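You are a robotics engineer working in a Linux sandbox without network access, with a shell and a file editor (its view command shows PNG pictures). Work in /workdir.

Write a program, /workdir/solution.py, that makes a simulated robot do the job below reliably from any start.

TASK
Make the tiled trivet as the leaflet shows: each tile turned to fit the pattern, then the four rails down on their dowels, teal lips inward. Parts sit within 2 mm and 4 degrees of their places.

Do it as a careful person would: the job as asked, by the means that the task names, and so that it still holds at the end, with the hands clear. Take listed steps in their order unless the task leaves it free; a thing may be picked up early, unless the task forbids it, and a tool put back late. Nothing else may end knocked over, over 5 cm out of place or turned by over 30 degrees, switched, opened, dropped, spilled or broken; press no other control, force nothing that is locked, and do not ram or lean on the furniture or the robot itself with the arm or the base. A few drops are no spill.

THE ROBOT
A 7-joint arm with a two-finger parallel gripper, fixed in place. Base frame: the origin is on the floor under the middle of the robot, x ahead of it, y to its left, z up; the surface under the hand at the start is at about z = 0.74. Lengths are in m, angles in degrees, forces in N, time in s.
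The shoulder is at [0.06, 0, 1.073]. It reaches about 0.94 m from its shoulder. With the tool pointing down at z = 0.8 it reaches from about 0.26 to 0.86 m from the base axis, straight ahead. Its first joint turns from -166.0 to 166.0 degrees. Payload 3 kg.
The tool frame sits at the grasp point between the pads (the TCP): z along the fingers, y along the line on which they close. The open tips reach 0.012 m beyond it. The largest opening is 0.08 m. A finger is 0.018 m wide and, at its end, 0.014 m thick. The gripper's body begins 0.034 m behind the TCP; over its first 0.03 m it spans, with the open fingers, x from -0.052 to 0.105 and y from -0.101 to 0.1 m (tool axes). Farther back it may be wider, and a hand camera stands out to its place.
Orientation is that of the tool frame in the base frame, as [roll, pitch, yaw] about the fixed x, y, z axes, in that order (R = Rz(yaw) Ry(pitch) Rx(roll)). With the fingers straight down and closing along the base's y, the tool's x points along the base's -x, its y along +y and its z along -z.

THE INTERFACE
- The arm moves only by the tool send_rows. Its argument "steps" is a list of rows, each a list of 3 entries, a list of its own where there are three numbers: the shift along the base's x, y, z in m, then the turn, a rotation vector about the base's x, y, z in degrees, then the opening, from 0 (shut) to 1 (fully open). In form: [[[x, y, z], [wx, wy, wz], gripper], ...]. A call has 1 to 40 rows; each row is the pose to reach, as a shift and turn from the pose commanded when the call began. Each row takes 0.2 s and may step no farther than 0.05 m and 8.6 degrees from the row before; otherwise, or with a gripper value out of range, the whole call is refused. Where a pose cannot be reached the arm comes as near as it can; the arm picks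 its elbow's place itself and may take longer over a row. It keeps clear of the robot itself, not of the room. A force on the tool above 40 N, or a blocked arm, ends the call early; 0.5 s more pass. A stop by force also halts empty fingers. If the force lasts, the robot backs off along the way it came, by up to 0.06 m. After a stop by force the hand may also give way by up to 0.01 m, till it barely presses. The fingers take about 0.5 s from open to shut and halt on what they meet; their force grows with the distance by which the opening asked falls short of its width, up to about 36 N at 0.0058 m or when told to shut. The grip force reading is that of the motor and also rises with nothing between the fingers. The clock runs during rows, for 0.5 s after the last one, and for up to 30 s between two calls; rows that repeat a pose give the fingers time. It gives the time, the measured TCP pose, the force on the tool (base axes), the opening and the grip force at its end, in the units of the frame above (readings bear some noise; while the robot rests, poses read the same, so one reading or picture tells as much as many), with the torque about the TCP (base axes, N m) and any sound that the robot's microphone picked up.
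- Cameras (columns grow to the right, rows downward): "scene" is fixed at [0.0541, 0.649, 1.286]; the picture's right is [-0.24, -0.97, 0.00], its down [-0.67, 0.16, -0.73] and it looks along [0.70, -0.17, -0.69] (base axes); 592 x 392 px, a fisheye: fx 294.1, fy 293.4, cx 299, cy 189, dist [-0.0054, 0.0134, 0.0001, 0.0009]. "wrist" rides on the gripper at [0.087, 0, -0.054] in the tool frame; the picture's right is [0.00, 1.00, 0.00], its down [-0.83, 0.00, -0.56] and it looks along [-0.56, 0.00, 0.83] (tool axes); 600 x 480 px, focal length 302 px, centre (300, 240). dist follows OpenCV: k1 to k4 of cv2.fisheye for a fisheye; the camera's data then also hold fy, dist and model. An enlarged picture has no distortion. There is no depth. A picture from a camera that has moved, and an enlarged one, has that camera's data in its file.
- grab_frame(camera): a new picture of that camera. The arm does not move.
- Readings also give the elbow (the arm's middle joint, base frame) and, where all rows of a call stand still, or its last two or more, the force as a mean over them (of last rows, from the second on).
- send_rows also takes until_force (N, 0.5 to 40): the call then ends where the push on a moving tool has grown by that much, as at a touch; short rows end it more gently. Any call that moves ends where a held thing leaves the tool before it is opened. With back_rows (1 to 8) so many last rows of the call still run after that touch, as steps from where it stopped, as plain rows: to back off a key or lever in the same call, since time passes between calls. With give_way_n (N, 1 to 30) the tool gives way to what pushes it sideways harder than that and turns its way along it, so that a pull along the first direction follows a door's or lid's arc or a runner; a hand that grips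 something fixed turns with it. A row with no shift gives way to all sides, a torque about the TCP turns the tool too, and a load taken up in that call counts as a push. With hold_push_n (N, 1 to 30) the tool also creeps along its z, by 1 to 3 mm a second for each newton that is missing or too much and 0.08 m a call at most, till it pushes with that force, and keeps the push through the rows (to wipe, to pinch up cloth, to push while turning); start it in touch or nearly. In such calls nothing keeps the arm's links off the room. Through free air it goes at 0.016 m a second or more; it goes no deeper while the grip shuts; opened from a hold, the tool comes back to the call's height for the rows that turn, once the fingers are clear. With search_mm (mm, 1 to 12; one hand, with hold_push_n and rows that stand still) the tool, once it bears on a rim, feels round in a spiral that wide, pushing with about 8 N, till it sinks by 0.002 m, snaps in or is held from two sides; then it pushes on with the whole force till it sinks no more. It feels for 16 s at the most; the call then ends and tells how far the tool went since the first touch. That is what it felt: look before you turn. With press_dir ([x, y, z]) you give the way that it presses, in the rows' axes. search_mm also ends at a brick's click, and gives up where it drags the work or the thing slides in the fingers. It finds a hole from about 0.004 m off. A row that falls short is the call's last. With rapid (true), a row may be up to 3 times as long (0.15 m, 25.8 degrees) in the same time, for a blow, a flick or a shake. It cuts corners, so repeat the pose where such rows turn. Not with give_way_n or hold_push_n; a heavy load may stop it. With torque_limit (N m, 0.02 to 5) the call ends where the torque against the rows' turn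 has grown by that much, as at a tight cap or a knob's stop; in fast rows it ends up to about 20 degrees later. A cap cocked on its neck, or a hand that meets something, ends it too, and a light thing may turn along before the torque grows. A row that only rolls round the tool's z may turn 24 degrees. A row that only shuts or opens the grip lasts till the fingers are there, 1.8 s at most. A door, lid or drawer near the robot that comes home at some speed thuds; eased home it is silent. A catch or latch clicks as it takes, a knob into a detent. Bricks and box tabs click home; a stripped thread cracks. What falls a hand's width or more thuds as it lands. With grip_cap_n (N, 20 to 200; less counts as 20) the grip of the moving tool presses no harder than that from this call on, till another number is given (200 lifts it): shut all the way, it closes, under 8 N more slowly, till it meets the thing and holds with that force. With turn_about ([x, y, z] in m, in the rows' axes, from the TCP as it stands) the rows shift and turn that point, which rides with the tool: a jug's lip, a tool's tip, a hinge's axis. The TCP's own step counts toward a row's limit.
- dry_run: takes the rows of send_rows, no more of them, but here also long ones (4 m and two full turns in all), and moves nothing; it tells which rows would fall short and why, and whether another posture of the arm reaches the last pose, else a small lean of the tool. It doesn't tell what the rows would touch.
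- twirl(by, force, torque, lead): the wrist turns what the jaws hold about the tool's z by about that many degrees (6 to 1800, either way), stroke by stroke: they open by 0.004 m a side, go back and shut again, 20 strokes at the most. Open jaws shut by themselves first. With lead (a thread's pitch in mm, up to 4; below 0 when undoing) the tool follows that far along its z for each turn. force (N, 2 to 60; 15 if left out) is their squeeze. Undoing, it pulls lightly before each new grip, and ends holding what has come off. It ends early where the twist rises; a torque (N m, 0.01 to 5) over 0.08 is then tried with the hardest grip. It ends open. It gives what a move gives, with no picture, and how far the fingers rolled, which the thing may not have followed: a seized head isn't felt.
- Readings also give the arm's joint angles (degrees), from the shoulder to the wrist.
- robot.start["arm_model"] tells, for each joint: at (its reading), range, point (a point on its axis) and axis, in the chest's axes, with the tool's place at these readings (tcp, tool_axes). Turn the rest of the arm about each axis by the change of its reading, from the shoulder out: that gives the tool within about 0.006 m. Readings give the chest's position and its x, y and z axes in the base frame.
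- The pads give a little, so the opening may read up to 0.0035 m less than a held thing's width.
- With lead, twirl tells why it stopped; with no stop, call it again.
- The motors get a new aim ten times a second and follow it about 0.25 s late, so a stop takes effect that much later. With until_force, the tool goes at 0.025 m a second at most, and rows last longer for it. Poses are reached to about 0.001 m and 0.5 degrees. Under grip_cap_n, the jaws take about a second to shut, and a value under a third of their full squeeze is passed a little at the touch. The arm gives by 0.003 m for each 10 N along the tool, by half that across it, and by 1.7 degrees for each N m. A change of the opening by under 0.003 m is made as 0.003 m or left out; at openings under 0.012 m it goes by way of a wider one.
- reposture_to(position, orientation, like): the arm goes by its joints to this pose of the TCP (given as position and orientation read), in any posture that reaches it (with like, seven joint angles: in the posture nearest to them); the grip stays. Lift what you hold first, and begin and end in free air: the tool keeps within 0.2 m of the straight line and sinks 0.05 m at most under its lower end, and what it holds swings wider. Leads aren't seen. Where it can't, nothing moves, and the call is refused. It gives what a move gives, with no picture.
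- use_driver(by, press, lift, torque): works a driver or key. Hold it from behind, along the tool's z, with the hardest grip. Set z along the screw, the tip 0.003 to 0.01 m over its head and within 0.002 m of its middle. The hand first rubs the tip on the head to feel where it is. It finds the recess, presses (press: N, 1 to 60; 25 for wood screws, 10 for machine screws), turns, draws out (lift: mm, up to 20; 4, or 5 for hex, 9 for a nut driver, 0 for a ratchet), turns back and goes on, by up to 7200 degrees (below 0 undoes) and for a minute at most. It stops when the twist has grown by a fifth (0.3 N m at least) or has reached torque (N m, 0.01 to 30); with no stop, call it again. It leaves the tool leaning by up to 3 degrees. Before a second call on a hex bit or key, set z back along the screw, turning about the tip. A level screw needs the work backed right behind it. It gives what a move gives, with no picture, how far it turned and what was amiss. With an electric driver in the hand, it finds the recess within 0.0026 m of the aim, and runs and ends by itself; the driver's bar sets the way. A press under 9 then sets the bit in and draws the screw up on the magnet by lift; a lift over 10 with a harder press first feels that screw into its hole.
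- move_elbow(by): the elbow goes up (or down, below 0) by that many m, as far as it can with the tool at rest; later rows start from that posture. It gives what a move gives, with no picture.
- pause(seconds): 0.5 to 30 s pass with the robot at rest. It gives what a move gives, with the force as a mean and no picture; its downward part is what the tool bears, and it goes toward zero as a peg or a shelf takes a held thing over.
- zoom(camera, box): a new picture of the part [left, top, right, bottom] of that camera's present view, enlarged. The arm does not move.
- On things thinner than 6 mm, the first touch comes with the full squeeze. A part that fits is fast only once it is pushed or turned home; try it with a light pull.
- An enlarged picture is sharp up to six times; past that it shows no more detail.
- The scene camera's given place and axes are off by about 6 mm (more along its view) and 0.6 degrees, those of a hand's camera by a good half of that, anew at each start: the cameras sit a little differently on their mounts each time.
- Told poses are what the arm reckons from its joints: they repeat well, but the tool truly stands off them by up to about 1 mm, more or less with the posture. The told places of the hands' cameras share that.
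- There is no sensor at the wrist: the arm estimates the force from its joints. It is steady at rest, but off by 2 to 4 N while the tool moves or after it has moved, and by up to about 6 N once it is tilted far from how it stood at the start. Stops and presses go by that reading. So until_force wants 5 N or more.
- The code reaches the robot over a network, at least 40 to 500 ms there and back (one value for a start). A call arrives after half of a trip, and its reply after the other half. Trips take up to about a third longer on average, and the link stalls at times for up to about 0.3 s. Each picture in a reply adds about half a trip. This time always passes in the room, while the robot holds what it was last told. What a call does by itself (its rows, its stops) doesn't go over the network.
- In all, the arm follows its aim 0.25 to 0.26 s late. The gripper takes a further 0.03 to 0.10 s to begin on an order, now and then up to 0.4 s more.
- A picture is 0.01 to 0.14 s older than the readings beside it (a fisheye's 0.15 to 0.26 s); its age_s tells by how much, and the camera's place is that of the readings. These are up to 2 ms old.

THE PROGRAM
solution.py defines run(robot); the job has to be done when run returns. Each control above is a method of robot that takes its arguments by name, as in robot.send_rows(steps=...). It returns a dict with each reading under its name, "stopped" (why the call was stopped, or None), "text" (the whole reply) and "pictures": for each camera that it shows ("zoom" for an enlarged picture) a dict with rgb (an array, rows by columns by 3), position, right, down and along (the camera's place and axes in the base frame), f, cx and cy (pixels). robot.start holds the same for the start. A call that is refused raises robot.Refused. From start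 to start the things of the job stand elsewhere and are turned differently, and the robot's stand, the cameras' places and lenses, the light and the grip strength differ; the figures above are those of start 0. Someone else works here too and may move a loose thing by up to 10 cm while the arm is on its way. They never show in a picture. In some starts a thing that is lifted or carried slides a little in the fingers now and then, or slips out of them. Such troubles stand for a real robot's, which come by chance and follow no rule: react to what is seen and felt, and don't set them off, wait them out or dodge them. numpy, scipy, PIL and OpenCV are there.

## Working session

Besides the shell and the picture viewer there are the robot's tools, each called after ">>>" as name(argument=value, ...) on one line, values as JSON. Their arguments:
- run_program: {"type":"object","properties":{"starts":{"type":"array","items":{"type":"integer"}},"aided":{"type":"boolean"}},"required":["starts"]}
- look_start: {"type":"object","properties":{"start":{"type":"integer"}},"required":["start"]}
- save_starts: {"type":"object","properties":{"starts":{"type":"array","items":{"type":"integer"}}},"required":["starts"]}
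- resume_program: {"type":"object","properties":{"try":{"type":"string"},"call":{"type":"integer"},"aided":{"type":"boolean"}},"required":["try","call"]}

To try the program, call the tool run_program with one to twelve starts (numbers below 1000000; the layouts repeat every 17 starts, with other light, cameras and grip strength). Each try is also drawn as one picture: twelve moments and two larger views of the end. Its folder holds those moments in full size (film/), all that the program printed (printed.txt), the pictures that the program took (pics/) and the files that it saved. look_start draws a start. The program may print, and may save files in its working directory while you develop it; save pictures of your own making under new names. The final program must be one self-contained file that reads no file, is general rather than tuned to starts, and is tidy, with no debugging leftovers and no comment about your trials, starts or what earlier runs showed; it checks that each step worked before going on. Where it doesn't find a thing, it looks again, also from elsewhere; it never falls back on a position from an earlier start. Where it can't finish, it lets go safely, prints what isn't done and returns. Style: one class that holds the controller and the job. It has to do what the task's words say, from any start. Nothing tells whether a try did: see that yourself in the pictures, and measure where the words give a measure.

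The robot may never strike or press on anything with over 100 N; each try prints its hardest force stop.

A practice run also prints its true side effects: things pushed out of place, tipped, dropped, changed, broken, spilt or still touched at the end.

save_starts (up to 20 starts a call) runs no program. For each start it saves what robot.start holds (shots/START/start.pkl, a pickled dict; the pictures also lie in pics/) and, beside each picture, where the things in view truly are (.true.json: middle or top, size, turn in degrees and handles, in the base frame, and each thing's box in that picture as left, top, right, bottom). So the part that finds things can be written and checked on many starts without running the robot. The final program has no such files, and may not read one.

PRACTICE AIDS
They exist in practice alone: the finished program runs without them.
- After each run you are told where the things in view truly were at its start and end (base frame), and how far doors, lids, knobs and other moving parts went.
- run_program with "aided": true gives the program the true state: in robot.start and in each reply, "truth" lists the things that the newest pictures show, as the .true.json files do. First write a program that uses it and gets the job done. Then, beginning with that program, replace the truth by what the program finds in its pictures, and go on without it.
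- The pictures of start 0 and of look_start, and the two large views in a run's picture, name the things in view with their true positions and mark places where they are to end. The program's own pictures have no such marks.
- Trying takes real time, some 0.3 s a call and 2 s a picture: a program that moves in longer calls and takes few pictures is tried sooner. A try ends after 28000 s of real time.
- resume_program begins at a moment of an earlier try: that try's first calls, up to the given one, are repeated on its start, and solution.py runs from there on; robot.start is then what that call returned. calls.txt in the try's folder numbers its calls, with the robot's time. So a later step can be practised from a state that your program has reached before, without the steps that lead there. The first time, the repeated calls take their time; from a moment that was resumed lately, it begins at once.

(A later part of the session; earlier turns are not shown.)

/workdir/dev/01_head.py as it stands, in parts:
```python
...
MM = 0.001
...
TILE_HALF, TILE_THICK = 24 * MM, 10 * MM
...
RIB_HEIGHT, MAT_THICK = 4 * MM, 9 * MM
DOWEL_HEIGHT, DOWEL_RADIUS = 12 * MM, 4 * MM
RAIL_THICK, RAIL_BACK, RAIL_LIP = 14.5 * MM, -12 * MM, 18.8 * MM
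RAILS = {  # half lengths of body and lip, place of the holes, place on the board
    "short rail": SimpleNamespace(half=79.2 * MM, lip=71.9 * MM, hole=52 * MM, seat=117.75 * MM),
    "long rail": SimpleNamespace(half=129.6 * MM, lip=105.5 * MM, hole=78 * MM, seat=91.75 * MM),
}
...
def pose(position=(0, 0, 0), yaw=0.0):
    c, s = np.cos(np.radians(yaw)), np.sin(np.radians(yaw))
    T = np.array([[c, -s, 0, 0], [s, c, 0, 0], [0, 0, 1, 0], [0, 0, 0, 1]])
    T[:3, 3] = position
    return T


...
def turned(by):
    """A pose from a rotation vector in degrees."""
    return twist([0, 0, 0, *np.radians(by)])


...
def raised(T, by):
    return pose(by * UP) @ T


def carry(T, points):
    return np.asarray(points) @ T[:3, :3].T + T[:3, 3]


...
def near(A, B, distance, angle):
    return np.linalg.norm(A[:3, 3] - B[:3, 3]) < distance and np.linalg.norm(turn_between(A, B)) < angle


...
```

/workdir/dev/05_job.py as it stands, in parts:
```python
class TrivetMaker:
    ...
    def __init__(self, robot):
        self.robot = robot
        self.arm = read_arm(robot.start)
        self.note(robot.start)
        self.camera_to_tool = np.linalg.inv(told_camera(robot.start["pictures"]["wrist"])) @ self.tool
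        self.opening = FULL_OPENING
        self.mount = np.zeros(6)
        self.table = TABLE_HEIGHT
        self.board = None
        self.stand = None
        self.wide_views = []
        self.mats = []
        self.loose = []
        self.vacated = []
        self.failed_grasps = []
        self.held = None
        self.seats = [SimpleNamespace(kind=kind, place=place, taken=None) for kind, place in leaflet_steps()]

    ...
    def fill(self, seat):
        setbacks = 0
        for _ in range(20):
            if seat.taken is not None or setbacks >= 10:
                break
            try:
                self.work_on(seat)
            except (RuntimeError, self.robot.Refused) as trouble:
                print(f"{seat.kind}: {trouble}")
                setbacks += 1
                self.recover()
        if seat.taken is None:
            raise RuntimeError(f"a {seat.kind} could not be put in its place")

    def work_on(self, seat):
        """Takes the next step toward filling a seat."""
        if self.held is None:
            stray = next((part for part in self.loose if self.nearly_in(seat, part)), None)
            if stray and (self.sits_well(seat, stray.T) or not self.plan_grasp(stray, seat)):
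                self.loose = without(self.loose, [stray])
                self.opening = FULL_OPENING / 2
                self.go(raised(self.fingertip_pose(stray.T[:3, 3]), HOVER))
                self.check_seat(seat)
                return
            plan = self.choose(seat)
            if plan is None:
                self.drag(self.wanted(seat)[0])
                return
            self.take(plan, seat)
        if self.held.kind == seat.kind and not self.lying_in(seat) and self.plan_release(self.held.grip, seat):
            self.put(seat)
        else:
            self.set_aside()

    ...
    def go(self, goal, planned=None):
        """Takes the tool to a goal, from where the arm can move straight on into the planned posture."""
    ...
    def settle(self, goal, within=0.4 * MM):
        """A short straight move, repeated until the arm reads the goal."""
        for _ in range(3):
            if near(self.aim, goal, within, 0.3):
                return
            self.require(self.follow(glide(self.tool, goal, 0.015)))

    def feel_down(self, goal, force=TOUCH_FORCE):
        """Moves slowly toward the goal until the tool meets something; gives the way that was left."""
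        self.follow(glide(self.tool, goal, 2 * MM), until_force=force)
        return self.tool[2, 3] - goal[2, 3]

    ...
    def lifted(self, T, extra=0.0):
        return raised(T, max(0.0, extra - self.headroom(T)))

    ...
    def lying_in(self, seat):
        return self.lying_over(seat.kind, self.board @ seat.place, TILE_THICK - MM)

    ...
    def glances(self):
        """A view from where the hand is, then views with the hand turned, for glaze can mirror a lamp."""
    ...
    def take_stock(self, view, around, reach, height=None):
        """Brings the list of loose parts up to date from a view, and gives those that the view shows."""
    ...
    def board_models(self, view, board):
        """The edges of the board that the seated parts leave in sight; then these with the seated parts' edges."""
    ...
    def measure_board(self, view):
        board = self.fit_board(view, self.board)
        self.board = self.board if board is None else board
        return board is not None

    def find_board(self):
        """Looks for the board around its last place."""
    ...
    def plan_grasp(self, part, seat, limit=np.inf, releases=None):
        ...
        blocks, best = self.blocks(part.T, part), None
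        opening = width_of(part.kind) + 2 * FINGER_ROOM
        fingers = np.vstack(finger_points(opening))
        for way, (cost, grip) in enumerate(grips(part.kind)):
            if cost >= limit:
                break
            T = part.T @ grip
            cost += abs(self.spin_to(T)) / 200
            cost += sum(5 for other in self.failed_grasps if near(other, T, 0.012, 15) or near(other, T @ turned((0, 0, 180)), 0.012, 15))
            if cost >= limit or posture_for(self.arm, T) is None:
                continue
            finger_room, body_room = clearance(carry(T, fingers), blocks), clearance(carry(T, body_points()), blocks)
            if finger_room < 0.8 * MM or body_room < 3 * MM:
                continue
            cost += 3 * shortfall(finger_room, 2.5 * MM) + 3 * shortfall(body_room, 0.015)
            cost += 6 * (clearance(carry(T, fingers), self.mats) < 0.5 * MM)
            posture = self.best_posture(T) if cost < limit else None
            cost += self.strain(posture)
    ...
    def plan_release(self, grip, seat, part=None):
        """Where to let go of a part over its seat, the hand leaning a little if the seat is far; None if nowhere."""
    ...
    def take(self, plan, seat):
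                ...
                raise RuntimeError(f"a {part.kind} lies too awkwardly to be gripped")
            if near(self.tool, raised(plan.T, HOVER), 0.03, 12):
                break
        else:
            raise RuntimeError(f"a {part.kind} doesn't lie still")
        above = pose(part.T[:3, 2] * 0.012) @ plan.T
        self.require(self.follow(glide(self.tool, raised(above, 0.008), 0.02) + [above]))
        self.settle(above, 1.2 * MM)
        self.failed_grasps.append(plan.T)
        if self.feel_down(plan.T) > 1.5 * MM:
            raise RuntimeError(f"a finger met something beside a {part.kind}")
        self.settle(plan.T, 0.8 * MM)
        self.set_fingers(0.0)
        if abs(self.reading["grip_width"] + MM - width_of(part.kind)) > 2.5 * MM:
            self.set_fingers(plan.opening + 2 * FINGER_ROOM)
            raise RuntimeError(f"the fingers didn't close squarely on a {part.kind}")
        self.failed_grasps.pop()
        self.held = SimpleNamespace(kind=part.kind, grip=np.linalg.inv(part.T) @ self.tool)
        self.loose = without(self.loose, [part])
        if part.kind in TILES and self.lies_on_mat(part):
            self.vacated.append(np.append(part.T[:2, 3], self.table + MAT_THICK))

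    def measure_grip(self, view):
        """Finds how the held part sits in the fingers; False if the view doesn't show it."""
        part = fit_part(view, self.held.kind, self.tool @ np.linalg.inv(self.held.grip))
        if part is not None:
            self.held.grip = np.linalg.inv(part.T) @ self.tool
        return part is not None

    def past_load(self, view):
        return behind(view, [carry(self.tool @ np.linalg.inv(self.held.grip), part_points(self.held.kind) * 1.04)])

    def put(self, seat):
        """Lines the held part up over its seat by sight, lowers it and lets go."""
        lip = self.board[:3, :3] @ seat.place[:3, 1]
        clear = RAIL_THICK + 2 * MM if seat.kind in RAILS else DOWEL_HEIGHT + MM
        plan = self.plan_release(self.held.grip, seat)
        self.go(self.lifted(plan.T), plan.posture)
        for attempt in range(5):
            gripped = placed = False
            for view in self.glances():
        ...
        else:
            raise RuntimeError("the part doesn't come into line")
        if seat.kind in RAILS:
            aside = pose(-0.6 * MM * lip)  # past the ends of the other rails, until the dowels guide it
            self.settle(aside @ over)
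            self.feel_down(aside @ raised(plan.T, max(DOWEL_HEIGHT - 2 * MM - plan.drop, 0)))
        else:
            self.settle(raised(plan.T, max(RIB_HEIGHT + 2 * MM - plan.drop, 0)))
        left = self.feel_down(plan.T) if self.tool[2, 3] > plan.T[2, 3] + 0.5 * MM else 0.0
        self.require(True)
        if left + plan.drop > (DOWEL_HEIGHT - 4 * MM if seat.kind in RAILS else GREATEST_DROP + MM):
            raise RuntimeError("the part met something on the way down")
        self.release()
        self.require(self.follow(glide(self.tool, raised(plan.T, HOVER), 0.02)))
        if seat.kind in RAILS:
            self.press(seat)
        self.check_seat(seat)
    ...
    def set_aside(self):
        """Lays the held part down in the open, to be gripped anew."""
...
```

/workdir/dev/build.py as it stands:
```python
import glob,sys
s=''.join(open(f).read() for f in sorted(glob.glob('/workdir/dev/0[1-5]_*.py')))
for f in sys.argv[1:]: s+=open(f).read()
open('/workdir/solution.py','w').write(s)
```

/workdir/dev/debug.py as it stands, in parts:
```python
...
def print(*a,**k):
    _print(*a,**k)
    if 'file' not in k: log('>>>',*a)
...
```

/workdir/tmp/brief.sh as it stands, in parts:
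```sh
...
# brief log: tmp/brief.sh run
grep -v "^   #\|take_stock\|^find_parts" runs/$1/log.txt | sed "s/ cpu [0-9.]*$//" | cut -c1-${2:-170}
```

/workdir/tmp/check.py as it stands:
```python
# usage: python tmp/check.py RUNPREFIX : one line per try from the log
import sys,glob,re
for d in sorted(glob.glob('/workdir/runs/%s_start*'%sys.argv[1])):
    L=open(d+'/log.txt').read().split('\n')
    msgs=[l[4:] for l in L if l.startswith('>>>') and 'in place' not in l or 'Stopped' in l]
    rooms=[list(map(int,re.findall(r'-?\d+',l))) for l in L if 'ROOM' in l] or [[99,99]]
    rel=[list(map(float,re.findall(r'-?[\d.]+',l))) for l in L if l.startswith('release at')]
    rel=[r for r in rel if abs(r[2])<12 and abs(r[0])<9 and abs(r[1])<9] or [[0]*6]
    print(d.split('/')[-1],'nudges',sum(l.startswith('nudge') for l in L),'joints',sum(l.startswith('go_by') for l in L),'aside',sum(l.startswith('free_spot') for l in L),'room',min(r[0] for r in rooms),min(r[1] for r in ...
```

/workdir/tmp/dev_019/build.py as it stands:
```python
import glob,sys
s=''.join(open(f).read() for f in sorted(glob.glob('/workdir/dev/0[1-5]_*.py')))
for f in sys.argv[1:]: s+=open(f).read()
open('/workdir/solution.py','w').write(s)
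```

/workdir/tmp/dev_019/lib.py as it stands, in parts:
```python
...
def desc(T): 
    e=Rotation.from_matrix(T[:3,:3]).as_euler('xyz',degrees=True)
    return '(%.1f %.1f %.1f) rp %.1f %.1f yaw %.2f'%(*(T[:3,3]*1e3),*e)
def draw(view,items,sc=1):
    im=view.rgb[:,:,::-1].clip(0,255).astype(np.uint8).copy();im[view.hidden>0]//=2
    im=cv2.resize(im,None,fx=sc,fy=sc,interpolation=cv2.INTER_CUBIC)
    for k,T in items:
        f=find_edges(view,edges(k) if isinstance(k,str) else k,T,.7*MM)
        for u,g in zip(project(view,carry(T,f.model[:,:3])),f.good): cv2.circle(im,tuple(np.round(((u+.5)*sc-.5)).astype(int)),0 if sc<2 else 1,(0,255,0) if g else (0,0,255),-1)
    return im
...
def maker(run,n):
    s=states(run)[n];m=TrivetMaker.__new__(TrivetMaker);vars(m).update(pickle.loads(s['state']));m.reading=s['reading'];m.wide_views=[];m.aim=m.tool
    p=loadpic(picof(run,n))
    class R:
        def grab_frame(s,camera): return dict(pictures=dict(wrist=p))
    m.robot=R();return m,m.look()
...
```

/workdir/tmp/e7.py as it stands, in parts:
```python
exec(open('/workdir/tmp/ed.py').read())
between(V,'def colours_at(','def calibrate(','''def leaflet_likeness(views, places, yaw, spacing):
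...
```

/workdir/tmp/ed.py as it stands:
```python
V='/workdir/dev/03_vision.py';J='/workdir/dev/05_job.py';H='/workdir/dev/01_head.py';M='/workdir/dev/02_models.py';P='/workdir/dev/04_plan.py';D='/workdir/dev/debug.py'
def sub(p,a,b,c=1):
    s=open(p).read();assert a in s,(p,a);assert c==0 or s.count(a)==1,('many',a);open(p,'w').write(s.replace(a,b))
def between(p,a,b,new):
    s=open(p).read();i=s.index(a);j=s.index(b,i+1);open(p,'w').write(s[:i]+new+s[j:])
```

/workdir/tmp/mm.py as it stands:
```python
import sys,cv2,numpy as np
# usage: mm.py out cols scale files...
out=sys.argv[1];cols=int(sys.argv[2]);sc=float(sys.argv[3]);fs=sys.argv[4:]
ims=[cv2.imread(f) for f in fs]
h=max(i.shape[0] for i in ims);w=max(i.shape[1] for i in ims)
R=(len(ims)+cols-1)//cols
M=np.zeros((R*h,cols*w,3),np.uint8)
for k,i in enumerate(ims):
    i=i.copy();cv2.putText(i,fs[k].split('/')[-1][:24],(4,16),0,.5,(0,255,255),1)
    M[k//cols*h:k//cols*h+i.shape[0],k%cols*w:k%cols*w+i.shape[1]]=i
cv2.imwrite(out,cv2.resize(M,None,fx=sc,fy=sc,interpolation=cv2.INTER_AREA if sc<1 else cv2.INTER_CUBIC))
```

```bash
cd /workdir; python tmp/check.py 023; grep -n "come into line" runs/023_start62/log.txt | head -2; n=$(grep -n "come into line" runs/023_start62/log.txt | head -1 | cut -d: -f1); sed -n "$((n-62)),$((n+3))p" runs/023_start62/log.txt | cut -c1-230
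```

```text
023_start52 nudges 0 joints 3 aside 2 room 99 99 maxoff 1.0  ["long rail: it didn't settle into its place", 'The trivet is made.']
023_start58 nudges 0 joints 3 aside 2 room 39 9 maxoff 0.7  ['green tile: the green tile slipped out of the fingers', 'green tile: a green tile is no longer where it was', 'short rail: the part met something on the way down', 'The trivet is made.']
023_start61 nudges 0 joints 3 aside 0 room 99 99 maxoff 0.8  ['The trivet is made.']
023_start62 nudges 0 joints 0 aside 2 room 99 99 maxoff 0.3  ["green tile: the part doesn't come into line", 'Stopped: a green tile could not be put in its place. Not in place: green tile, green tile, blue tile, blue tile, blue tile, blue tile, short rail, short rail, long rail, long rail']
314:>>> green tile: the part doesn't come into line
379:>>> green tile: the part doesn't come into line
   boardfit score 0.38 support 0.34 n 93 doubt 0.19
   boardfit score 0.57 support 0.55 n 260 doubt 0.08
   boardfit score 0.62 support 0.55 n 96 doubt 0.13
measure_board (True, '(701.9 -20.2 762.1 | 0.0 0.0 89.78)') cpu 0.1
take_stock (9, 0) cpu 0.5
   #133 t309 send_rows n2 d[ 0.3  0.9 -9. ] w[-0.1  0.2 -0.1] g0.00  -> [753.8 -46.8 792.8] q[ 24  54 -34  89  37  49  66] F[0.6, 3.2, -0.6] w0.0467  
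   #134 grab_frame
measure_grip (True, '(0.2 0.5 7.7 | 179.8 0.2 89.92)') cpu 0.1
   boardfit score 0.51 support 0.49 n 92 doubt 0.13
   boardfit score 0.53 support 0.51 n 240 doubt 0.08
   boardfit score 0.52 support 0.49 n 92 doubt 0.12
   boardfit score 0.52 support 0.51 n 240 doubt 0.08
measure_board (False, '(701.9 -20.2 762.1 | 0.0 0.0 89.78)') cpu 0.1
   #135 t312 send_rows n7 d[-0.  -0.1 18.9] w[ 0. -0. 35.] g0.00  -> [754.1 -46.2 810.9] q[ 20  50 -29  90  29  48  36] F[-0.5, 0.4, -1.0] w0.0467  
   #136 grab_frame
measure_grip (True, '(0.2 0.5 7.7 | 179.9 0.2 89.91)') cpu 0.1
   boardfit score 0.81 support 0.79 n 77 doubt 0.17
measure_board (True, '(702.0 -21.0 762.3 | 0.0 0.0 89.84)') cpu 0.0
   #137 t314 send_rows n6 d[  0.1  -0.2 -10.1] w[  0.   -0.1 -34.7] g0.00  -> [754.  -46.8 801.7] q[ 24  53 -34  89  37  50  66] F[0.6, -0.4, -1.3] w0.0467  
   #138 t316 send_rows n2 d[ 0.1  0.1 -8.7] w[-0.1 -0.  -0.2] g0.00  -> [754.  -46.6 792.6] q[ 24  54 -34  89  37  49  66] F[0.4, 0.2, -0.8] w0.0467  
   #139 grab_frame
measure_grip (True, '(0.2 0.5 7.7 | 179.9 0.2 89.92)') cpu 0.1
   boardfit score 0.54 support 0.50 n 93 doubt 0.13
   boardfit score 0.52 support 0.50 n 240 doubt 0.09
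   boardfit score 0.54 support 0.50 n 93 doubt 0.13
   boardfit score 0.52 support 0.50 n 241 doubt 0.08
measure_board (False, '(702.0 -21.0 762.3 | 0.0 0.0 89.84)') cpu 0.1
   #140 t319 send_rows n7 d[ 0.1 -0.  19.1] w[ 0.1  0.  35. ] g0.00  -> [754.  -45.9 812. ] q[ 20  50 -29  90  30  48  36] F[-0.2, 1.6, -1.3] w0.0467  
   #141 grab_frame
measure_grip (True, '(0.2 0.5 7.7 | 179.9 0.2 89.92)') cpu 0.1
   boardfit score 0.80 support 0.78 n 79 doubt 0.16
measure_board (True, '(702.0 -20.7 762.1 | 0.0 0.0 89.87)') cpu 0.0
   #142 t321 send_rows n6 d[  0.   -0.3 -10.2] w[ -0.   -0.2 -34.5] g0.00  -> [754.6 -46.5 801.9] q[ 24  53 -34  89  35  49  67] F[0.9, 0.2, -1.0] w0.0467  
   #143 t322 send_rows n2 d[-0.2  0.1 -8.9] w[ 0.1  0.  -0.2] g0.00  -> [754.1 -46.1 792.5] q[ 24  54 -33  89  36  48  67] F[-0.6, 1.1, -2.2] w0.0467  
   #144 grab_frame
measure_grip (True, '(0.2 0.5 7.7 | 179.9 0.2 89.93)') cpu 0.1
   boardfit score 0.58 support 0.51 n 92 doubt 0.13
   boardfit score 0.53 support 0.50 n 239 doubt 0.08
   boardfit score 0.58 support 0.51 n 92 doubt 0.13
   boardfit score 0.52 support 0.50 n 239 doubt 0.08
measure_board (False, '(702.0 -20.7 762.1 | 0.0 0.0 89.87)') cpu 0.2
   #145 t326 send_rows n7 d[ 0.1 -0.1 19.2] w[-0.  -0.1 35. ] g0.00  -> [754.2 -46.5 812.1] q[ 20  50 -29  90  30  47  35] F[-1.7, 1.0, -2.3] w0.0467  
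   #146 grab_frame
measure_grip (True, '(0.2 0.5 7.8 | 179.9 0.2 89.92)') cpu 0.1
   boardfit score 0.76 support 0.74 n 80 doubt 0.16
measure_board (True, '(701.9 -20.8 762.3 | 0.0 0.0 89.87)') cpu 0.0
   #147 t328 send_rows n6 d[ -0.2   0.1 -10.5] w[  0.    0.4 -34.8] g0.00  -> [753.9 -46.5 801.3] q[ 24  53 -34  89  35  49  67] F[1.3, 1.7, -2.2] w0.0467  
   #148 t330 send_rows n2 d[ 0.1  0.1 -8.4] w[-0.  -0.1 -0.3] g0.00  -> [753.8 -46.3 792.8] q[ 23  54 -33  89  36  49  67] F[0.1, 0.0, -1.7] w0.0467  
   #149 grab_frame
measure_grip (True, '(0.2 0.5 7.7 | 179.9 0.2 89.94)') cpu 0.1
   boardfit score 0.52 support 0.48 n 93 doubt 0.12
   boardfit score 0.52 support 0.50 n 241 doubt 0.08
   boardfit score 0.53 support 0.48 n 93 doubt 0.12
   boardfit score 0.52 support 0.49 n 241 doubt 0.08
measure_board (False, '(701.9 -20.8 762.3 | 0.0 0.0 89.87)') cpu 0.1
   #150 t332 send_rows n7 d[ 0.1  0.1 18.8] w[ 0. -0. 35.] g0.00  -> [754.8 -46.1 812. ] q[ 20  50 -29  90  30  48  35] F[1.7, 0.4, -1.6] w0.0467  
   #151 grab_frame
measure_grip (True, '(0.2 0.5 7.8 | 179.9 0.2 89.93)') cpu 0.1
   boardfit score 0.80 support 0.76 n 80 doubt 0.15
measure_board (True, '(701.9 -20.9 762.0 | 0.0 0.0 89.86)') cpu 0.0
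   #152 t335 send_rows n6 d[ -0.5  -0.3 -10.1] w[ -0.   -0.  -34.8] g0.00  -> [753.3 -46.5 802. ] q[ 24  53 -34  89  36  49  67] F[1.1, 1.3, -1.4] w0.0467  
   #153 t336 send_rows n2 d[ 0.4  0.  -9.1] w[ 0.1 -0.1 -0.2] g0.00  -> [754.  -46.7 792.1] q[ 23  54 -33  89  36  48  67] F[2.4, 0.7, -0.6] w0.0467  
>>> green tile: the part doesn't come into line
   #154 t338 send_rows n2 d[-0.  -0.1  9.4] w[ 0.1 -0.  -0. ] g0.00  -> [753.8 -47.1 801.6] q[ 24  53 -34  89  36  49  67] F[-0.4, -1.8, -1.4] w0.0467  
   #155 t339 send_rows n4 d[ 0.1  0.4 -0. ] w[-0.3  0.   0.1] g0.00  -> [753.8 -47.2 801.5] q[ 24  53 -34  89  36  49  67] F[-0.4, -1.7, -1.4] w0.0467  
   #156 grab_frame
```

```bash
cd /workdir && cat > tmp/f1.py <<'EOF'
exec(open('/workdir/dev/lib.py').read())
run='023_start62'
ims=[]
for n in (139,141):
    m,v=maker(run,n);m.measure_grip(v);v=m.past_load(v)
    mods=list(m.board_models(v,m.board))
    ims.append(draw(v,[(mods[-1],m.board)],2))
    print(n,desc(m.board),[desc(s.taken) for s in m.seats if s.taken is not None])
cv2.imwrite('/workdir/tmp/o.png',np.hstack(ims))
EOF
python tmp/f1.py; grep "calibrate\|survey" runs/023_start62/log.txt | cut -c1-200
```

```text
139 (702.0 -21.0 762.3) rp 0.0 0.0 yaw 89.84 ['(-25.6 0.4 10.0) rp 0.0 0.0 yaw 0.75', '(25.7 0.6 10.0) rp 0.0 0.0 yaw -179.46', '(77.9 -0.0 10.0) rp -0.0 0.0 yaw 0.13', '(-77.8 0.3 10.0) rp -0.0 -0.0 yaw -179.00', '(-26.0 52.5 10.0) rp 0.0 0.0 yaw 90.37', '(25.9 52.4 10.0) rp 0.0 0.0 yaw 89.82']
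141 (702.0 -21.0 762.3) rp 0.0 0.0 yaw 89.84 ['(-25.6 0.4 10.0) rp 0.0 0.0 yaw 0.75', '(25.7 0.6 10.0) rp 0.0 0.0 yaw -179.46', '(77.9 -0.0 10.0) rp -0.0 0.0 yaw 0.13', '(-77.8 0.3 10.0) rp -0.0 -0.0 yaw -179.00', '(-26.0 52.5 10.0) rp 0.0 0.0 yaw 90.37', '(25.9 52.4 10.0) rp 0.0 0.0 yaw 89.82']
survey ('(705.7 -16.4 765.4 | 0.0 0.0 90.17)', '(448.9 -373.3 745.4 | 0.0 0.0 0.55)') cpu 22.7
calibrate (array([-2.01, -3.21, -1.52]), array([ 0.07, -0.14,  0.46]), '(701.6 -21.1 762.6 | 0.0 0.0 89.76)')
calibrate_camera (array([-2.01, -3.62, -0.93]), array([ 0.07, -0.14,  0.46]), '(701.6 -21.1 761.9 | 0.0 0.0 89.76)') cpu 5.0
```

View /workdir/tmp/o.png

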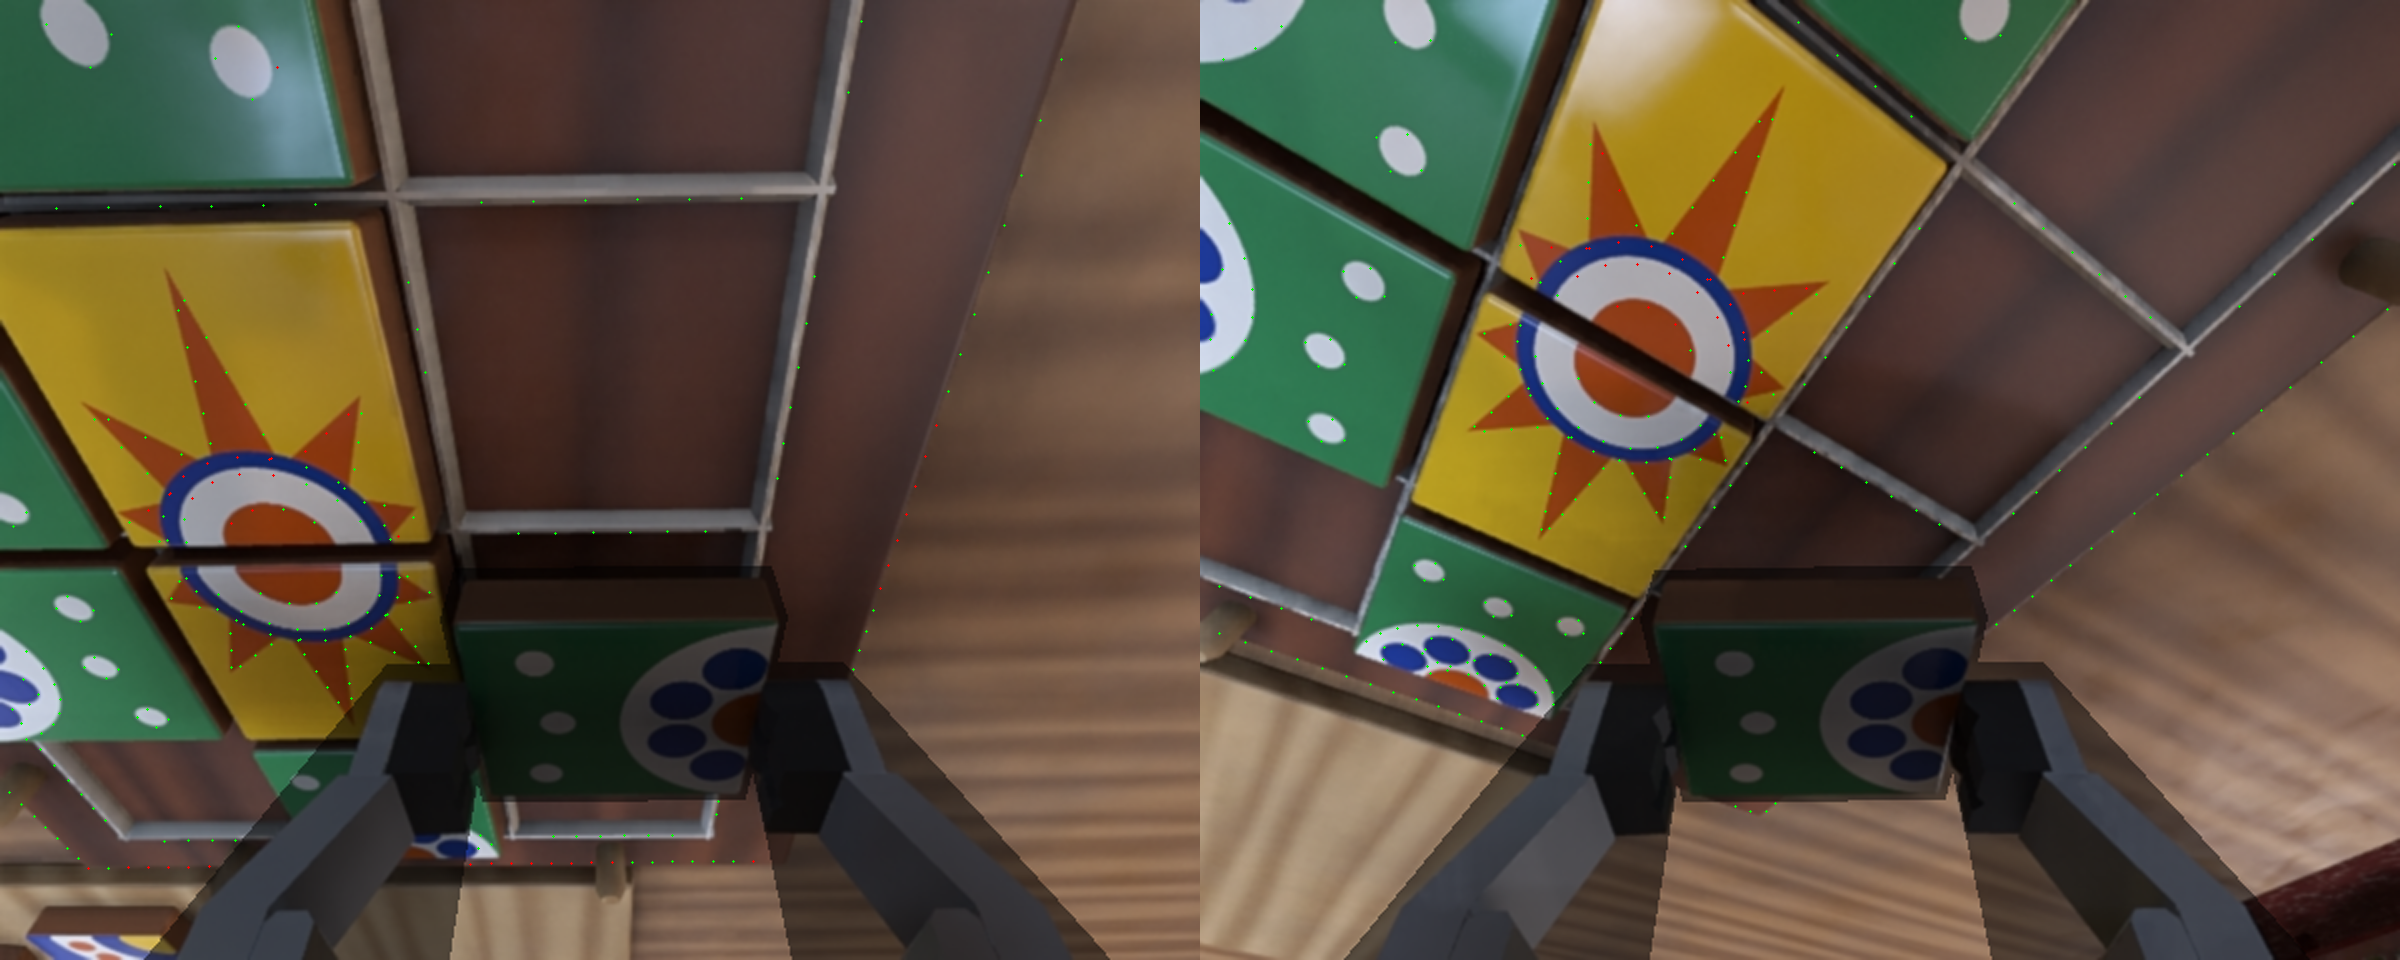

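```bash
cd /workdir && n=$(grep -n "met something" runs/023_start58/log.txt | head -1 | cut -d: -f1); sed -n "$((n-22)),$((n+62))p" runs/023_start58/log.txt | grep -v "grab_frame\|take_stock" | sed "s/ cpu [0-9.]*$//; s/ q\[[^]]*\]//" | cut -c1-200
```

```text
   #253 t528 send_rows n3 d[ -1.    0.7 -26.3] w[ 0.2 -0.1 -0.2] g0.48  -> [623.8 372.8 782.7] F[0.4, -0.1, 1.4] w0.0402  
   #254 t530 send_rows n7 d[ -0.2  -0.1 -11.8] w[ 0.1 -0.1 -0.1] g0.48 {'until_force': 7} -> [623.2 372.8 771.2] F[-0.1, -1.1, 2.6] w0.0402  
   #255 t531 send_rows n1 d[0. 0. 0.] w[0 0 0] g0.00  -> [623.2 372.8 771.3] F[-0.1, -0.8, 2.5] w0.0296  
take ('(623.1 376.0 763.7 | 0.0 0.0 -173.37)', 'grip', '(0.2 3.2 7.6 | -179.9 -0.2 179.87)')
   #256 t537 send_rows n25 d[  66.6 -444.8   33.1] w[  -0.1   -0.1 -164.4] g0.00  -> [690.2 -72.  804.7] F[-0.5, -1.7, 1.1] w0.0296  
   #257 t539 send_rows n4 d[  9.4 -63.6  -0.2] w[  0.   -0.  -22.5] g0.00  -> [ 699.2 -135.4  804.1] F[0.9, 0.0, -0.5] w0.0296  
measure_grip (True, '(0.3 3.7 7.6 | -179.4 -0.1 -179.99)')
   boardfit score 1.00 support 1.00 n 21 doubt 0.79
   boardfit score 0.89 support 0.89 n 266 doubt 0.08
measure_board (True, '(700.1 -20.5 760.2 | 0.0 0.0 89.94)')
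   #259 t541 send_rows n2 d[ 0.9  1.1 -5.4] w[-0.3  0.1  0.1] g0.00  -> [ 699.8 -134.7  799. ] F[-1.8, -0.8, 1.2] w0.0296  
measure_grip (True, '(0.3 3.6 7.6 | -180.0 -0.1 -179.98)')
   boardfit score 1.00 support 1.00 n 20 doubt 0.74
   boardfit score 0.89 support 0.89 n 247 doubt 0.09
measure_board (True, '(700.1 -20.3 760.1 | 0.0 0.0 89.95)')
   #261 t543 send_rows n2 d[ 0.2 -0.3 -0.2] w[0.3 0.1 0.1] g0.00  -> [ 700.1 -134.7  799. ] F[-1.6, 0.1, 0.2] w0.0296  
   #262 t545 send_rows n5 d[ 0.1 -0.2 -6.6] w[-0.  -0.1  0.1] g0.00 {'until_force': 7} -> [ 700.7 -135.4  793. ] F[-2.5, -1.3, 3.9] w0.0296  
   #263 t546 send_rows n6 d[-0.2  0.8 -7.9] w[-0.  -0.1  0.1] g0.00 {'until_force': 7} -> [ 700.6 -135.2  792.8] F[-1.6, -0.5, 2.3] w0.0296 stopped in row 3: the force on the tool changed by as much a
>>> short rail: the part met something on the way down
   #264 t547 send_rows n2 d[ 0.   0.  11.9] w[0. 0. 0.] g0.00  -> [ 700.5 -135.4  804.4] F[0.2, -1.6, -0.1] w0.0296  
   #265 t549 send_rows n4 d[-0.2  0.9 -0.2] w[-0.  -0.3  0.1] g0.00  -> [ 700.1 -133.9  803.7] F[-0.5, -1.8, 0.3] w0.0296  
measure_grip (True, '(0.3 3.6 7.6 | -179.7 -0.3 -179.98)')
   boardfit score 1.00 support 1.00 n 20 doubt 0.80
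   boardfit score 0.90 support 0.90 n 262 doubt 0.08
measure_board (True, '(700.1 -20.2 760.2 | 0.0 0.0 89.95)')
   #267 t552 send_rows n2 d[ 0.  -0.3 -5.3] w[-0.   0.2  0.1] g0.00  -> [ 700.4 -134.3  798.6] F[0.0, -1.7, 0.4] w0.0296  
measure_grip (True, '(0.3 3.6 7.6 | -179.8 -0.3 -179.98)')
   boardfit score 1.00 support 1.00 n 19 doubt 0.83
   boardfit score 0.89 support 0.89 n 243 doubt 0.09
measure_board (True, '(700.3 -20.3 760.2 | 0.0 0.0 89.92)')
   #269 t553 send_rows n2 d[-0.2 -0.7  0.1] w[0.1 0.2 0.1] g0.00  -> [ 700.1 -135.1  798.6] F[-0.7, -1.1, 0.1] w0.0296  
   #270 t555 send_rows n5 d[ 0.2  0.  -6.4] w[-0.1 -0.1 -0.2] g0.00 {'until_force': 7} -> [ 700.6 -135.5  793.2] F[-1.6, -1.5, 2.4] w0.0296  
   #271 t557 send_rows n6 d[-0.1  0.8 -8. ] w[-0.1 -0.1  0. ] g0.00 {'until_force': 7} -> [ 700.3 -135.1  792.3] F[-0.9, -1.1, 0.6] w0.0296 stopped in row 4: the force on the tool changed by as much a
>>> short rail: the part met something on the way down
   #272 t558 send_rows n2 d[ 0.   0.  12.2] w[0. 0. 0.] g0.00  -> [ 700.  -135.5  805.1] F[-0.4, -2.2, 0.5] w0.0296  
   #273 t559 send_rows n3 d[ 0.3  0.8 -0.5] w[-0.2 -0.1  0.1] g0.00  -> [ 700.9 -134.5  805. ] F[-1.0, -1.5, -0.4] w0.0296  
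measure_grip (True, '(0.3 3.6 7.6 | -179.7 -0.3 -179.98)')
   boardfit score 1.00 support 1.00 n 21 doubt 0.75
   boardfit score 0.91 support 0.90 n 265 doubt 0.08
measure_board (True, '(699.9 -20.3 760.2 | 0.0 0.0 89.97)')
   #275 t562 send_rows n2 d[-0.7  0.2 -6. ] w[-0.   0.2  0.1] g0.00  -> [ 700.  -134.   798.3] F[0.2, 0.3, 1.1] w0.0296  
measure_grip (True, '(0.3 3.6 7.6 | -179.8 -0.3 -179.97)')
   boardfit score 1.00 support 1.00 n 20 doubt 0.80
   boardfit score 0.88 support 0.88 n 243 doubt 0.08
measure_board (True, '(700.1 -20.4 760.1 | 0.0 0.0 89.96)')
   #277 t564 send_rows n2 d[ 0.1 -0.8  0.3] w[ 0.1  0.1 -0.3] g0.00  -> [ 700.2 -135.8  798.1] F[0.0, -0.2, 0.8] w0.0296  
   #278 t565 send_rows n2 d[0.1 0.3 0.3] w[0. 0. 0.] g0.00  -> [ 701.  -134.9  799.1] F[0.1, -0.6, 0.6] w0.0296  
   #279 t566 send_rows n2 d[-0.3 -0.1 -0.2] w[-0.1 -0.1  0. ] g0.00  -> [ 699.6 -135.2  798.8] F[0.6, -1.6, 1.3] w0.0296  
   #280 t568 send_rows n5 d[ 0.4  0.  -6.6] w[0. 0. 0.] g0.00 {'until_force': 7} -> [ 700.3 -134.7  792.3] F[0.0, -0.4, 1.0] w0.0296  
   #281 t570 send_rows n5 d[ 0.   0.4 -7.6] w[0. 0. 0.] g0.00 {'until_force': 7} -> [ 700.2 -134.8  784.6] F[0.7, -2.0, 0.9] w0.0296  
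release at (-0.1 -0.2 2.4 | -0.1 -0.1 -0.09)
   #282 t571 send_rows n1 d[0. 0. 0.] w[0 0 0] g0.47  -> [ 700.2 -134.8  784.6] F[0.6, -1.3, 0.8] w0.0378  
   #283 t573 send_rows n3 d[ 0.1  0.2 38.1] w[-0.1 -0.1  0.1] g0.47  -> [ 700.1 -134.6  822.8] F[0.1, -0.5, 0.2] w0.0378  
   #284 t574 send_rows n3 d[ -0.2  -3.6 -24.2] w[ 0.3 -0.2  0.2] g0.00  -> [ 700.1 -137.7  798.5] F[0.5, -0.4, 1.3] w0.0000  
   #285 t577 send_rows n11 d[ -0.   -0.2 -19. ] w[ 0.2 -0.  -0. ] g0.00 {'until_force': 15} -> [ 701.3 -138.   786.7] F[-4.7, 1.9, 14.7] w0.0000  
   #286 t579 send_rows n3 d[ 0.  0. 38.] w[0. 0. 0.] g0.00  -> [ 700.1 -137.9  817.2] F[-0.5, -1.2, 1.4] w0.0000  
   #287 t580 send_rows n1 d[0. 0. 0.] w[0 0 0] g0.50  -> [ 700.1 -137.9  817.1] F[-0.5, -1.1, 1.4] w0.0402  
press None
   boardfit score 1.00 support 1.00 n 25 doubt 20.00
   boardfit score 0.91 support 0.90 n 326 doubt 0.08
measure_board (True, '(700.1 -20.5 760.1 | 0.0 0.0 89.94)')
sits_well (np.True_, '(-0.2 -0.3 0.2 | 0.2 0.2 -0.05)')
sits_well (np.True_, '(-0.2 -0.3 0.2 | 0.2 0.2 -0.05)')
>>> short rail: in place
choose ('long rail', '(630.2 315.6 765.4 | 0.0 0.0 -173.43)', 'grip', '(0.0 3.4 7.3 | y180 s0)', 'cost 0.4 q [ 29.  43.  -0. 102.   0.  35.  22.]')
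   #289 t584 send_rows n13 d[-69.7 450.3  -6.4] w[0.  0.  6.2] g0.48  -> [630.2 312.2 810.9] F[0.4, -1.7, 0.1] w0.0402  
   #291 t588 send_rows n4 d[  0.1   1.5 -27.9] w[-0.1 -0.1  0.3] g0.48  -> [630.4 313.3 783.2] F[-0.2, -1.3, 0.0] w0.0402  
   #292 t590 send_rows n8 d[  0.    0.1 -12.1] w[-0.1 -0.1 -0. ] g0.48 {'until_force': 7} -> [630.5 313.5 771. ] F[0.7, -1.5, 0.2] w0.0402  
   #293 t592 send_rows n1 d[0. 0. 0.] w[0 0 0] g0.00  -> [630.5 313.4 770.9] F[0.8, -1.7, 0.5] w0.0300  
take ('(630.0 316.9 763.6 | 0.0 0.0 -173.38)', 'grip', '(-0.0 3.5 7.3 | -179.8 0.2 0.08)')
   #294 t596 send_rows n15 d[ -18.7 -333.8   33. ] w[ 0.  -0.1 83.3] g0.00  -> [612.3 -19.7 804.1] F[1.1, -1.3, -1.2] w0.0300  
```

```bash
cd /workdir && n=$(grep -n "didn't settle" runs/023_start52/log.txt | head -1 | cut -d: -f1); sed -n "$((n-40)),$((n+12))p" runs/023_start52/log.txt | grep -v "take_stock" | sed "s/ cpu [0-9.]*$//; s/ q\[[^]]*\]//" | cut -c1-200
```

```text
>>> long rail: in place
choose ('long rail', '(632.2 186.5 763.5 | 0.0 0.0 -171.73)', 'grip', '(0.0 3.4 7.3 | y180 s0)', 'cost 0.9 q [ 18.  37.  -0. 114.   0.  29.   9.]')
   #286 t558 send_rows n15 d[ 24.6 203.3 -15.2] w[ 0.2  0.1 98.2] g0.48  -> [633.5 183.6 808.8] F[0.1, 0.4, -1.0] w0.0401  
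   #287 grab_frame
   #288 t562 send_rows n3 d[  0.8   0.7 -26.5] w[-0.  -0.2 -0.1] g0.48  -> [634.1 183.4 782.6] F[1.6, -0.9, -1.4] w0.0401  
   #289 t564 send_rows n8 d[ -0.1   0.3 -12.1] w[-0.   0.1 -0. ] g0.48 {'until_force': 7} -> [634.3 183.8 770.5] F[2.1, -1.5, -1.9] w0.0401  
   #290 t565 send_rows n1 d[0. 0. 0.] w[0 0 0] g0.00  -> [634.3 183.8 770.6] F[2.1, -1.8, -2.0] w0.0303  
take ('(633.4 187.4 763.0 | 0.0 0.0 -171.75)', 'grip', '(-0.4 3.7 7.6 | -180.0 0.2 0.05)')
   #291 t569 send_rows n17 d[ 153.4 -203.7   33.5] w[ -0.   -0.  -97.9] g0.00  -> [786.9 -19.5 803.9] F[0.7, 0.8, -1.8] w0.0303  
   #292 grab_frame
measure_grip (True, '(0.1 3.8 7.5 | 179.4 0.4 0.02)')
   boardfit score 0.00 support 0.00 n 0 doubt inf
   boardfit score 0.85 support 0.85 n 335 doubt 0.07
measure_board (True, '(699.3 -21.2 759.8 | 0.0 0.0 90.28)')
   #293 t571 send_rows n2 d[ 0.3 -1.2 -5.9] w[-0.3 -0.6 -0.1] g0.00  -> [787.6 -20.6 797.9] F[0.1, 0.2, -1.9] w0.0303  
   #294 grab_frame
measure_grip (True, '(0.1 3.8 7.5 | 179.7 0.3 0.01)')
   boardfit score 0.00 support 0.00 n 0 doubt inf
   boardfit score 0.90 support 0.90 n 321 doubt 0.06
measure_board (True, '(699.4 -21.2 759.7 | 0.0 0.0 90.28)')
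   #295 t573 send_rows n2 d[ 0.6 -0.   0.1] w[0.1 0.1 0.2] g0.00  -> [789.  -20.5 798. ] F[0.2, 0.3, -2.0] w0.0303  
   #296 t574 send_rows n2 d[-0.5 -0.1  0.1] w[0.  0.  0.1] g0.00  -> [788.  -20.7 798.4] F[0.3, 0.2, -2.0] w0.0303  
   #297 t576 send_rows n5 d[-0.   0.  -6.6] w[ 0.   0.  -0.1] g0.00 {'until_force': 7} -> [788.2 -20.6 793.7] F[0.5, 0.4, -1.4] w0.0303 stopped in row 5: the force on the tool changed by as much as wa
   #298 t578 send_rows n6 d[-0.8 -0.  -9.5] w[-0.1  0.1 -0.2] g0.00 {'until_force': 7} -> [788.  -20.9 789.6] F[-0.2, -1.2, -0.2] w0.0303 stopped in row 5: the force on the tool changed by as much as 
release at (-0.2 -0.6 7.9 | -0.1 -0.3 0.21)
   #299 t579 send_rows n1 d[0. 0. 0.] w[0 0 0] g0.48  -> [788.1 -20.4 789.6] F[0.6, -0.8, -1.1] w0.0381  
   #300 t580 send_rows n3 d[-0.7  0.  32.6] w[-0.1  0.1 -0.2] g0.48  -> [787.  -21.  822.1] F[0.5, -0.7, -0.9] w0.0381  
   #301 t582 send_rows n3 d[  4.    0.1 -23.9] w[ 0.4  0.4 -0.1] g0.00  -> [791.5 -20.4 798.2] F[0.2, -0.1, -0.7] w0.0000  
   #302 t584 send_rows n11 d[ -0.2  -0.2 -19. ] w[ 0.  -0.   0.1] g0.00 {'until_force': 15} -> [791.6 -20.4 794.8] F[0.0, -0.4, 0.7] w0.0000 stopped in row 8: the force on the tool changed by as much 
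   #303 t585 send_rows n3 d[ 0.  0. 38.] w[0. 0. 0.] g0.00  -> [791.6 -20.8 832.8] F[-0.7, -0.7, -0.8] w0.0000  
   #304 t586 send_rows n1 d[0. 0. 0.] w[0 0 0] g0.50  -> [791.6 -20.8 832.8] F[-0.7, -0.8, -0.8] w0.0401  
press None
   #305 grab_frame
   boardfit score 0.00 support 0.00 n 0 doubt inf
   boardfit score 0.87 support 0.87 n 485 doubt 0.08
measure_board (True, '(699.1 -20.8 759.7 | 0.0 0.0 90.28)')
sits_well (np.False_, '(-0.6 -0.6 7.8 | 0.2 -3.4 0.24)')
sits_well (np.False_, '(-0.6 -0.6 7.8 | 0.2 -3.4 0.24)')
>>> long rail: it didn't settle into its place
sits_well (np.False_, '(-0.6 -0.6 7.8 | 0.2 -3.4 0.24)')
choose ('long rail', '(791.4 -20.9 782.1 | 0.2 -3.4 90.52)', 'grip', '(0.0 3.4 7.3 | y180 s0)', 'cost 0.4 q [-6. 53.  4. 79.  0. 48. 86.]')
   #306 t588 send_rows n3 d[-3.2 -0.8 -5.4] w[3.4 0.2 0.6] g0.48  -> [787.8 -21.2 827.1] F[-0.4, -0.6, -1.3] w0.0401  
   #307 grab_frame
   #308 t592 send_rows n3 d[  0.8  -1.  -25.8] w[0.2 0.5 0.1] g0.48  -> [788.8 -22.5 801.3] F[1.0, -0.2, -1.0] w0.0401  
   #309 t594 send_rows n7 d[ -0.3   0.9 -11.9] w[-0.2  0.   0. ] g0.48 {'until_force': 7} -> [788.7 -22.  789.4] F[0.6, -0.2, -0.7] w0.0401  
   #310 t595 send_rows n1 d[0. 0. 0.] w[0 0 0] g0.00  -> [788.6 -21.9 789.3] F[0.5, -0.1, -0.7] w0.0303  
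take ('(791.6 -20.9 782.1 | 0.6 -3.6 90.52)', 'grip', '(-0.5 3.1 7.2 | -179.9 0.3 -0.02)')
   #311 t597 send_rows n5 d[-0.8  0.9 14.3] w[-3.6 -0.6 -0.3] g0.00  -> [787.7 -20.8 803.8] F[-0.1, -0.6, -0.7] w0.0303  
   #312 grab_frame
measure_grip (True, '(-0.1 3.6 7.1 | -179.5 0.3 0.11)')
```

```bash
cd /workdir && cat > tmp/e1.py <<'EOF'
exec(open('/workdir/tmp/ed.py').read())
sub(J,'        self.failed_grasps = []\n','        self.failures = []\n')
sub(J,'''        for _ in range(20):
            if seat.taken is not None or setbacks >= 10:''','''        for _ in range(30):
            if seat.taken is not None or setbacks >= 15:''')
sub(J,'''        if self.held.kind == seat.kind and not self.lying_in(seat) and self.plan_release(self.held.grip, seat):
            self.put(seat)
''','''        self.held.tries_left -= 1
        if self.held.tries_left < 0:
            self.failures.append(self.board @ seat.place @ self.held.grip)
            self.set_aside()
        elif self.held.kind == seat.kind and not self.lying_in(seat) and self.plan_release(self.held.grip, seat):
            self.put(seat)
''')
sub(J,'''            cost += sum(5 for other in self.failed_grasps if near(other, T, 0.012, 15) or near(other, T @ turned((0, 0, 180)), 0.012, 15))
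''','''            ends = T, self.board @ seat.place @ grip
            cost += 5 * sum(near(failure, end, 0.012, 15) for failure, end in product(self.failures, ends))
''')
sub(J,'        self.failed_grasps.append(plan.T)\n','        self.failures += [plan.T, plan.T @ turned((0, 0, 180))]\n')
sub(J,'        self.failed_grasps.pop()\n','        del self.failures[-2:]\n')
sub(J,'grip=np.linalg.inv(part.T) @ self.tool)\n        self.loose','grip=np.linalg.inv(part.T) @ self.tool, tries_left=3)\n        self.loose')
between(J,'    def put(self, seat):','        left = self.feel_down(plan.T)','''    def line_up(self, seat):
        """Brings the held part just over its seat by sight; gives the release plan, or None if there is none."""
        clear = RAIL_THICK + 2 * MM if seat.kind in RAILS else DOWEL_HEIGHT + MM
        plan = self.plan_release(self.held.grip, seat)
        self.go(self.lifted(plan.T), plan.posture)
        for attempt in range(5):
            gripped = placed = False
            for view in self.glances():
                gripped = self.measure_grip(view) or gripped
                view = self.past_load(view)
                placed = self.measure_board(view) or placed
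                if gripped and placed:
                    break
            if not gripped or not (placed or self.find_board()):
                raise RuntimeError("the part in the fingers or the board can't be made out")
            if attempt == 0:
                self.take_stock(view, carry(self.board, seat.place[:3, 3]), 0.1, self.board[2, 3] + TILE_THICK)
            former, plan = plan, self.plan_release(self.held.grip, seat)
            if plan is None or self.lying_in(seat):
                return None
            over = raised(plan.T, clear - plan.drop)
            if near(self.tool, over, 1.5 * MM, 1.0):
                return plan
            if not near(self.tool, over, 0.02, 5):
                self.go(self.lifted(over), plan.posture)
            self.settle(over, 0.6 * MM)
            if attempt and near(former.T, plan.T, 1.5 * MM, 1.0):
                return plan
        raise RuntimeError("the part doesn't come into line")

    def put(self, seat):
        """Lowers the held part into its seat and lets go."""
        plan = self.line_up(seat)
        if plan is None:
            return
        if seat.kind in RAILS:
            # A long rail passes the ends of the short ones a little outward, until the dowels guide it.
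            way = pose(-0.5 * MM * (seat.kind == "long rail") * (self.board @ seat.place)[:3, 1]) @ plan.T
            self.settle(raised(way, RAIL_THICK + 2 * MM - plan.drop))
            self.feel_down(raised(way, max(DOWEL_HEIGHT - 2 * MM - plan.drop, 0)))
        else:
            self.settle(raised(plan.T, max(RIB_HEIGHT + 2 * MM - plan.drop, 0)))
''')
EOF
python tmp/e1.py; python dev/build.py dev/debug.py; cat dev/mkresume.py; grep -n "boardfit" runs/023_start62/log.txt | awk '{print $4}' | sort -n | awk '{a[NR]=$1} END{print a[1],a[int(NR/4)],a[int(NR/2)],a[NR]}'; grep -c "measure_board (False" runs/02[0-3]*/log.txt; grep -c "measure_board (True" runs/02[0-3]*/log.txt
```

```text
# usage: python dev/mkresume.py RUN N [extra files]: build a solution that carries on from the state at look N of RUN
import sys,pickle,base64,subprocess,glob
run,n=sys.argv[1],int(sys.argv[2])
S={s['n']:s for s in pickle.load(open('/workdir/runs/%s/states.pkl'%run,'rb'))}[n]
subprocess.run(['python','/workdir/dev/build.py','/workdir/dev/debug.py']+sys.argv[3:])
open('/workdir/solution.py','a').write('''

import base64
def _init(s,robot):
    s.robot=robot;vars(s).update(pickle.loads(base64.b64decode(%r)));s.wide_views=[];s.reading=pickle.loads(base64.b64decode(%r));robot.n=%d
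    for k,x in globals().get('NEWSTATE',{}).items(): vars(s).setdefault(k,x)
TrivetMaker.__init__=_init
TrivetMaker.survey=TrivetMaker.calibrate_camera=lambda s:None
TrivetMaker.find_parts=globals().get('prepare',lambda s:s.search(s.tool[:3,3]) if s.held is None else None)
TrivetMaker.is_bare_table=lambda s,p:True
'''%(base64.b64encode(S['state']),base64.b64encode(pickle.dumps(S['reading'])),n))
0.38 0.51 0.54 0.92
runs/020_start55/log.txt:0
runs/021_start51/log.txt:3
runs/021_start54/log.txt:2
runs/022_start57/log.txt:1
runs/022_start58/log.txt:2
runs/022_start59/log.txt:0
runs/022_start61/log.txt:164
runs/023_start52/log.txt:1
runs/023_start58/log.txt:0
runs/023_start61/log.txt:0
runs/023_start62/log.txt:44
runs/020_start55/log.txt:22
runs/021_start51/log.txt:102
runs/021_start54/log.txt:81
runs/022_start57/log.txt:53
runs/022_start58/log.txt:5
runs/022_start59/log.txt:54
runs/022_start61/log.txt:34
runs/023_start52/log.txt:56
runs/023_start58/log.txt:57
runs/023_start61/log.txt:52
runs/023_start62/log.txt:68
```

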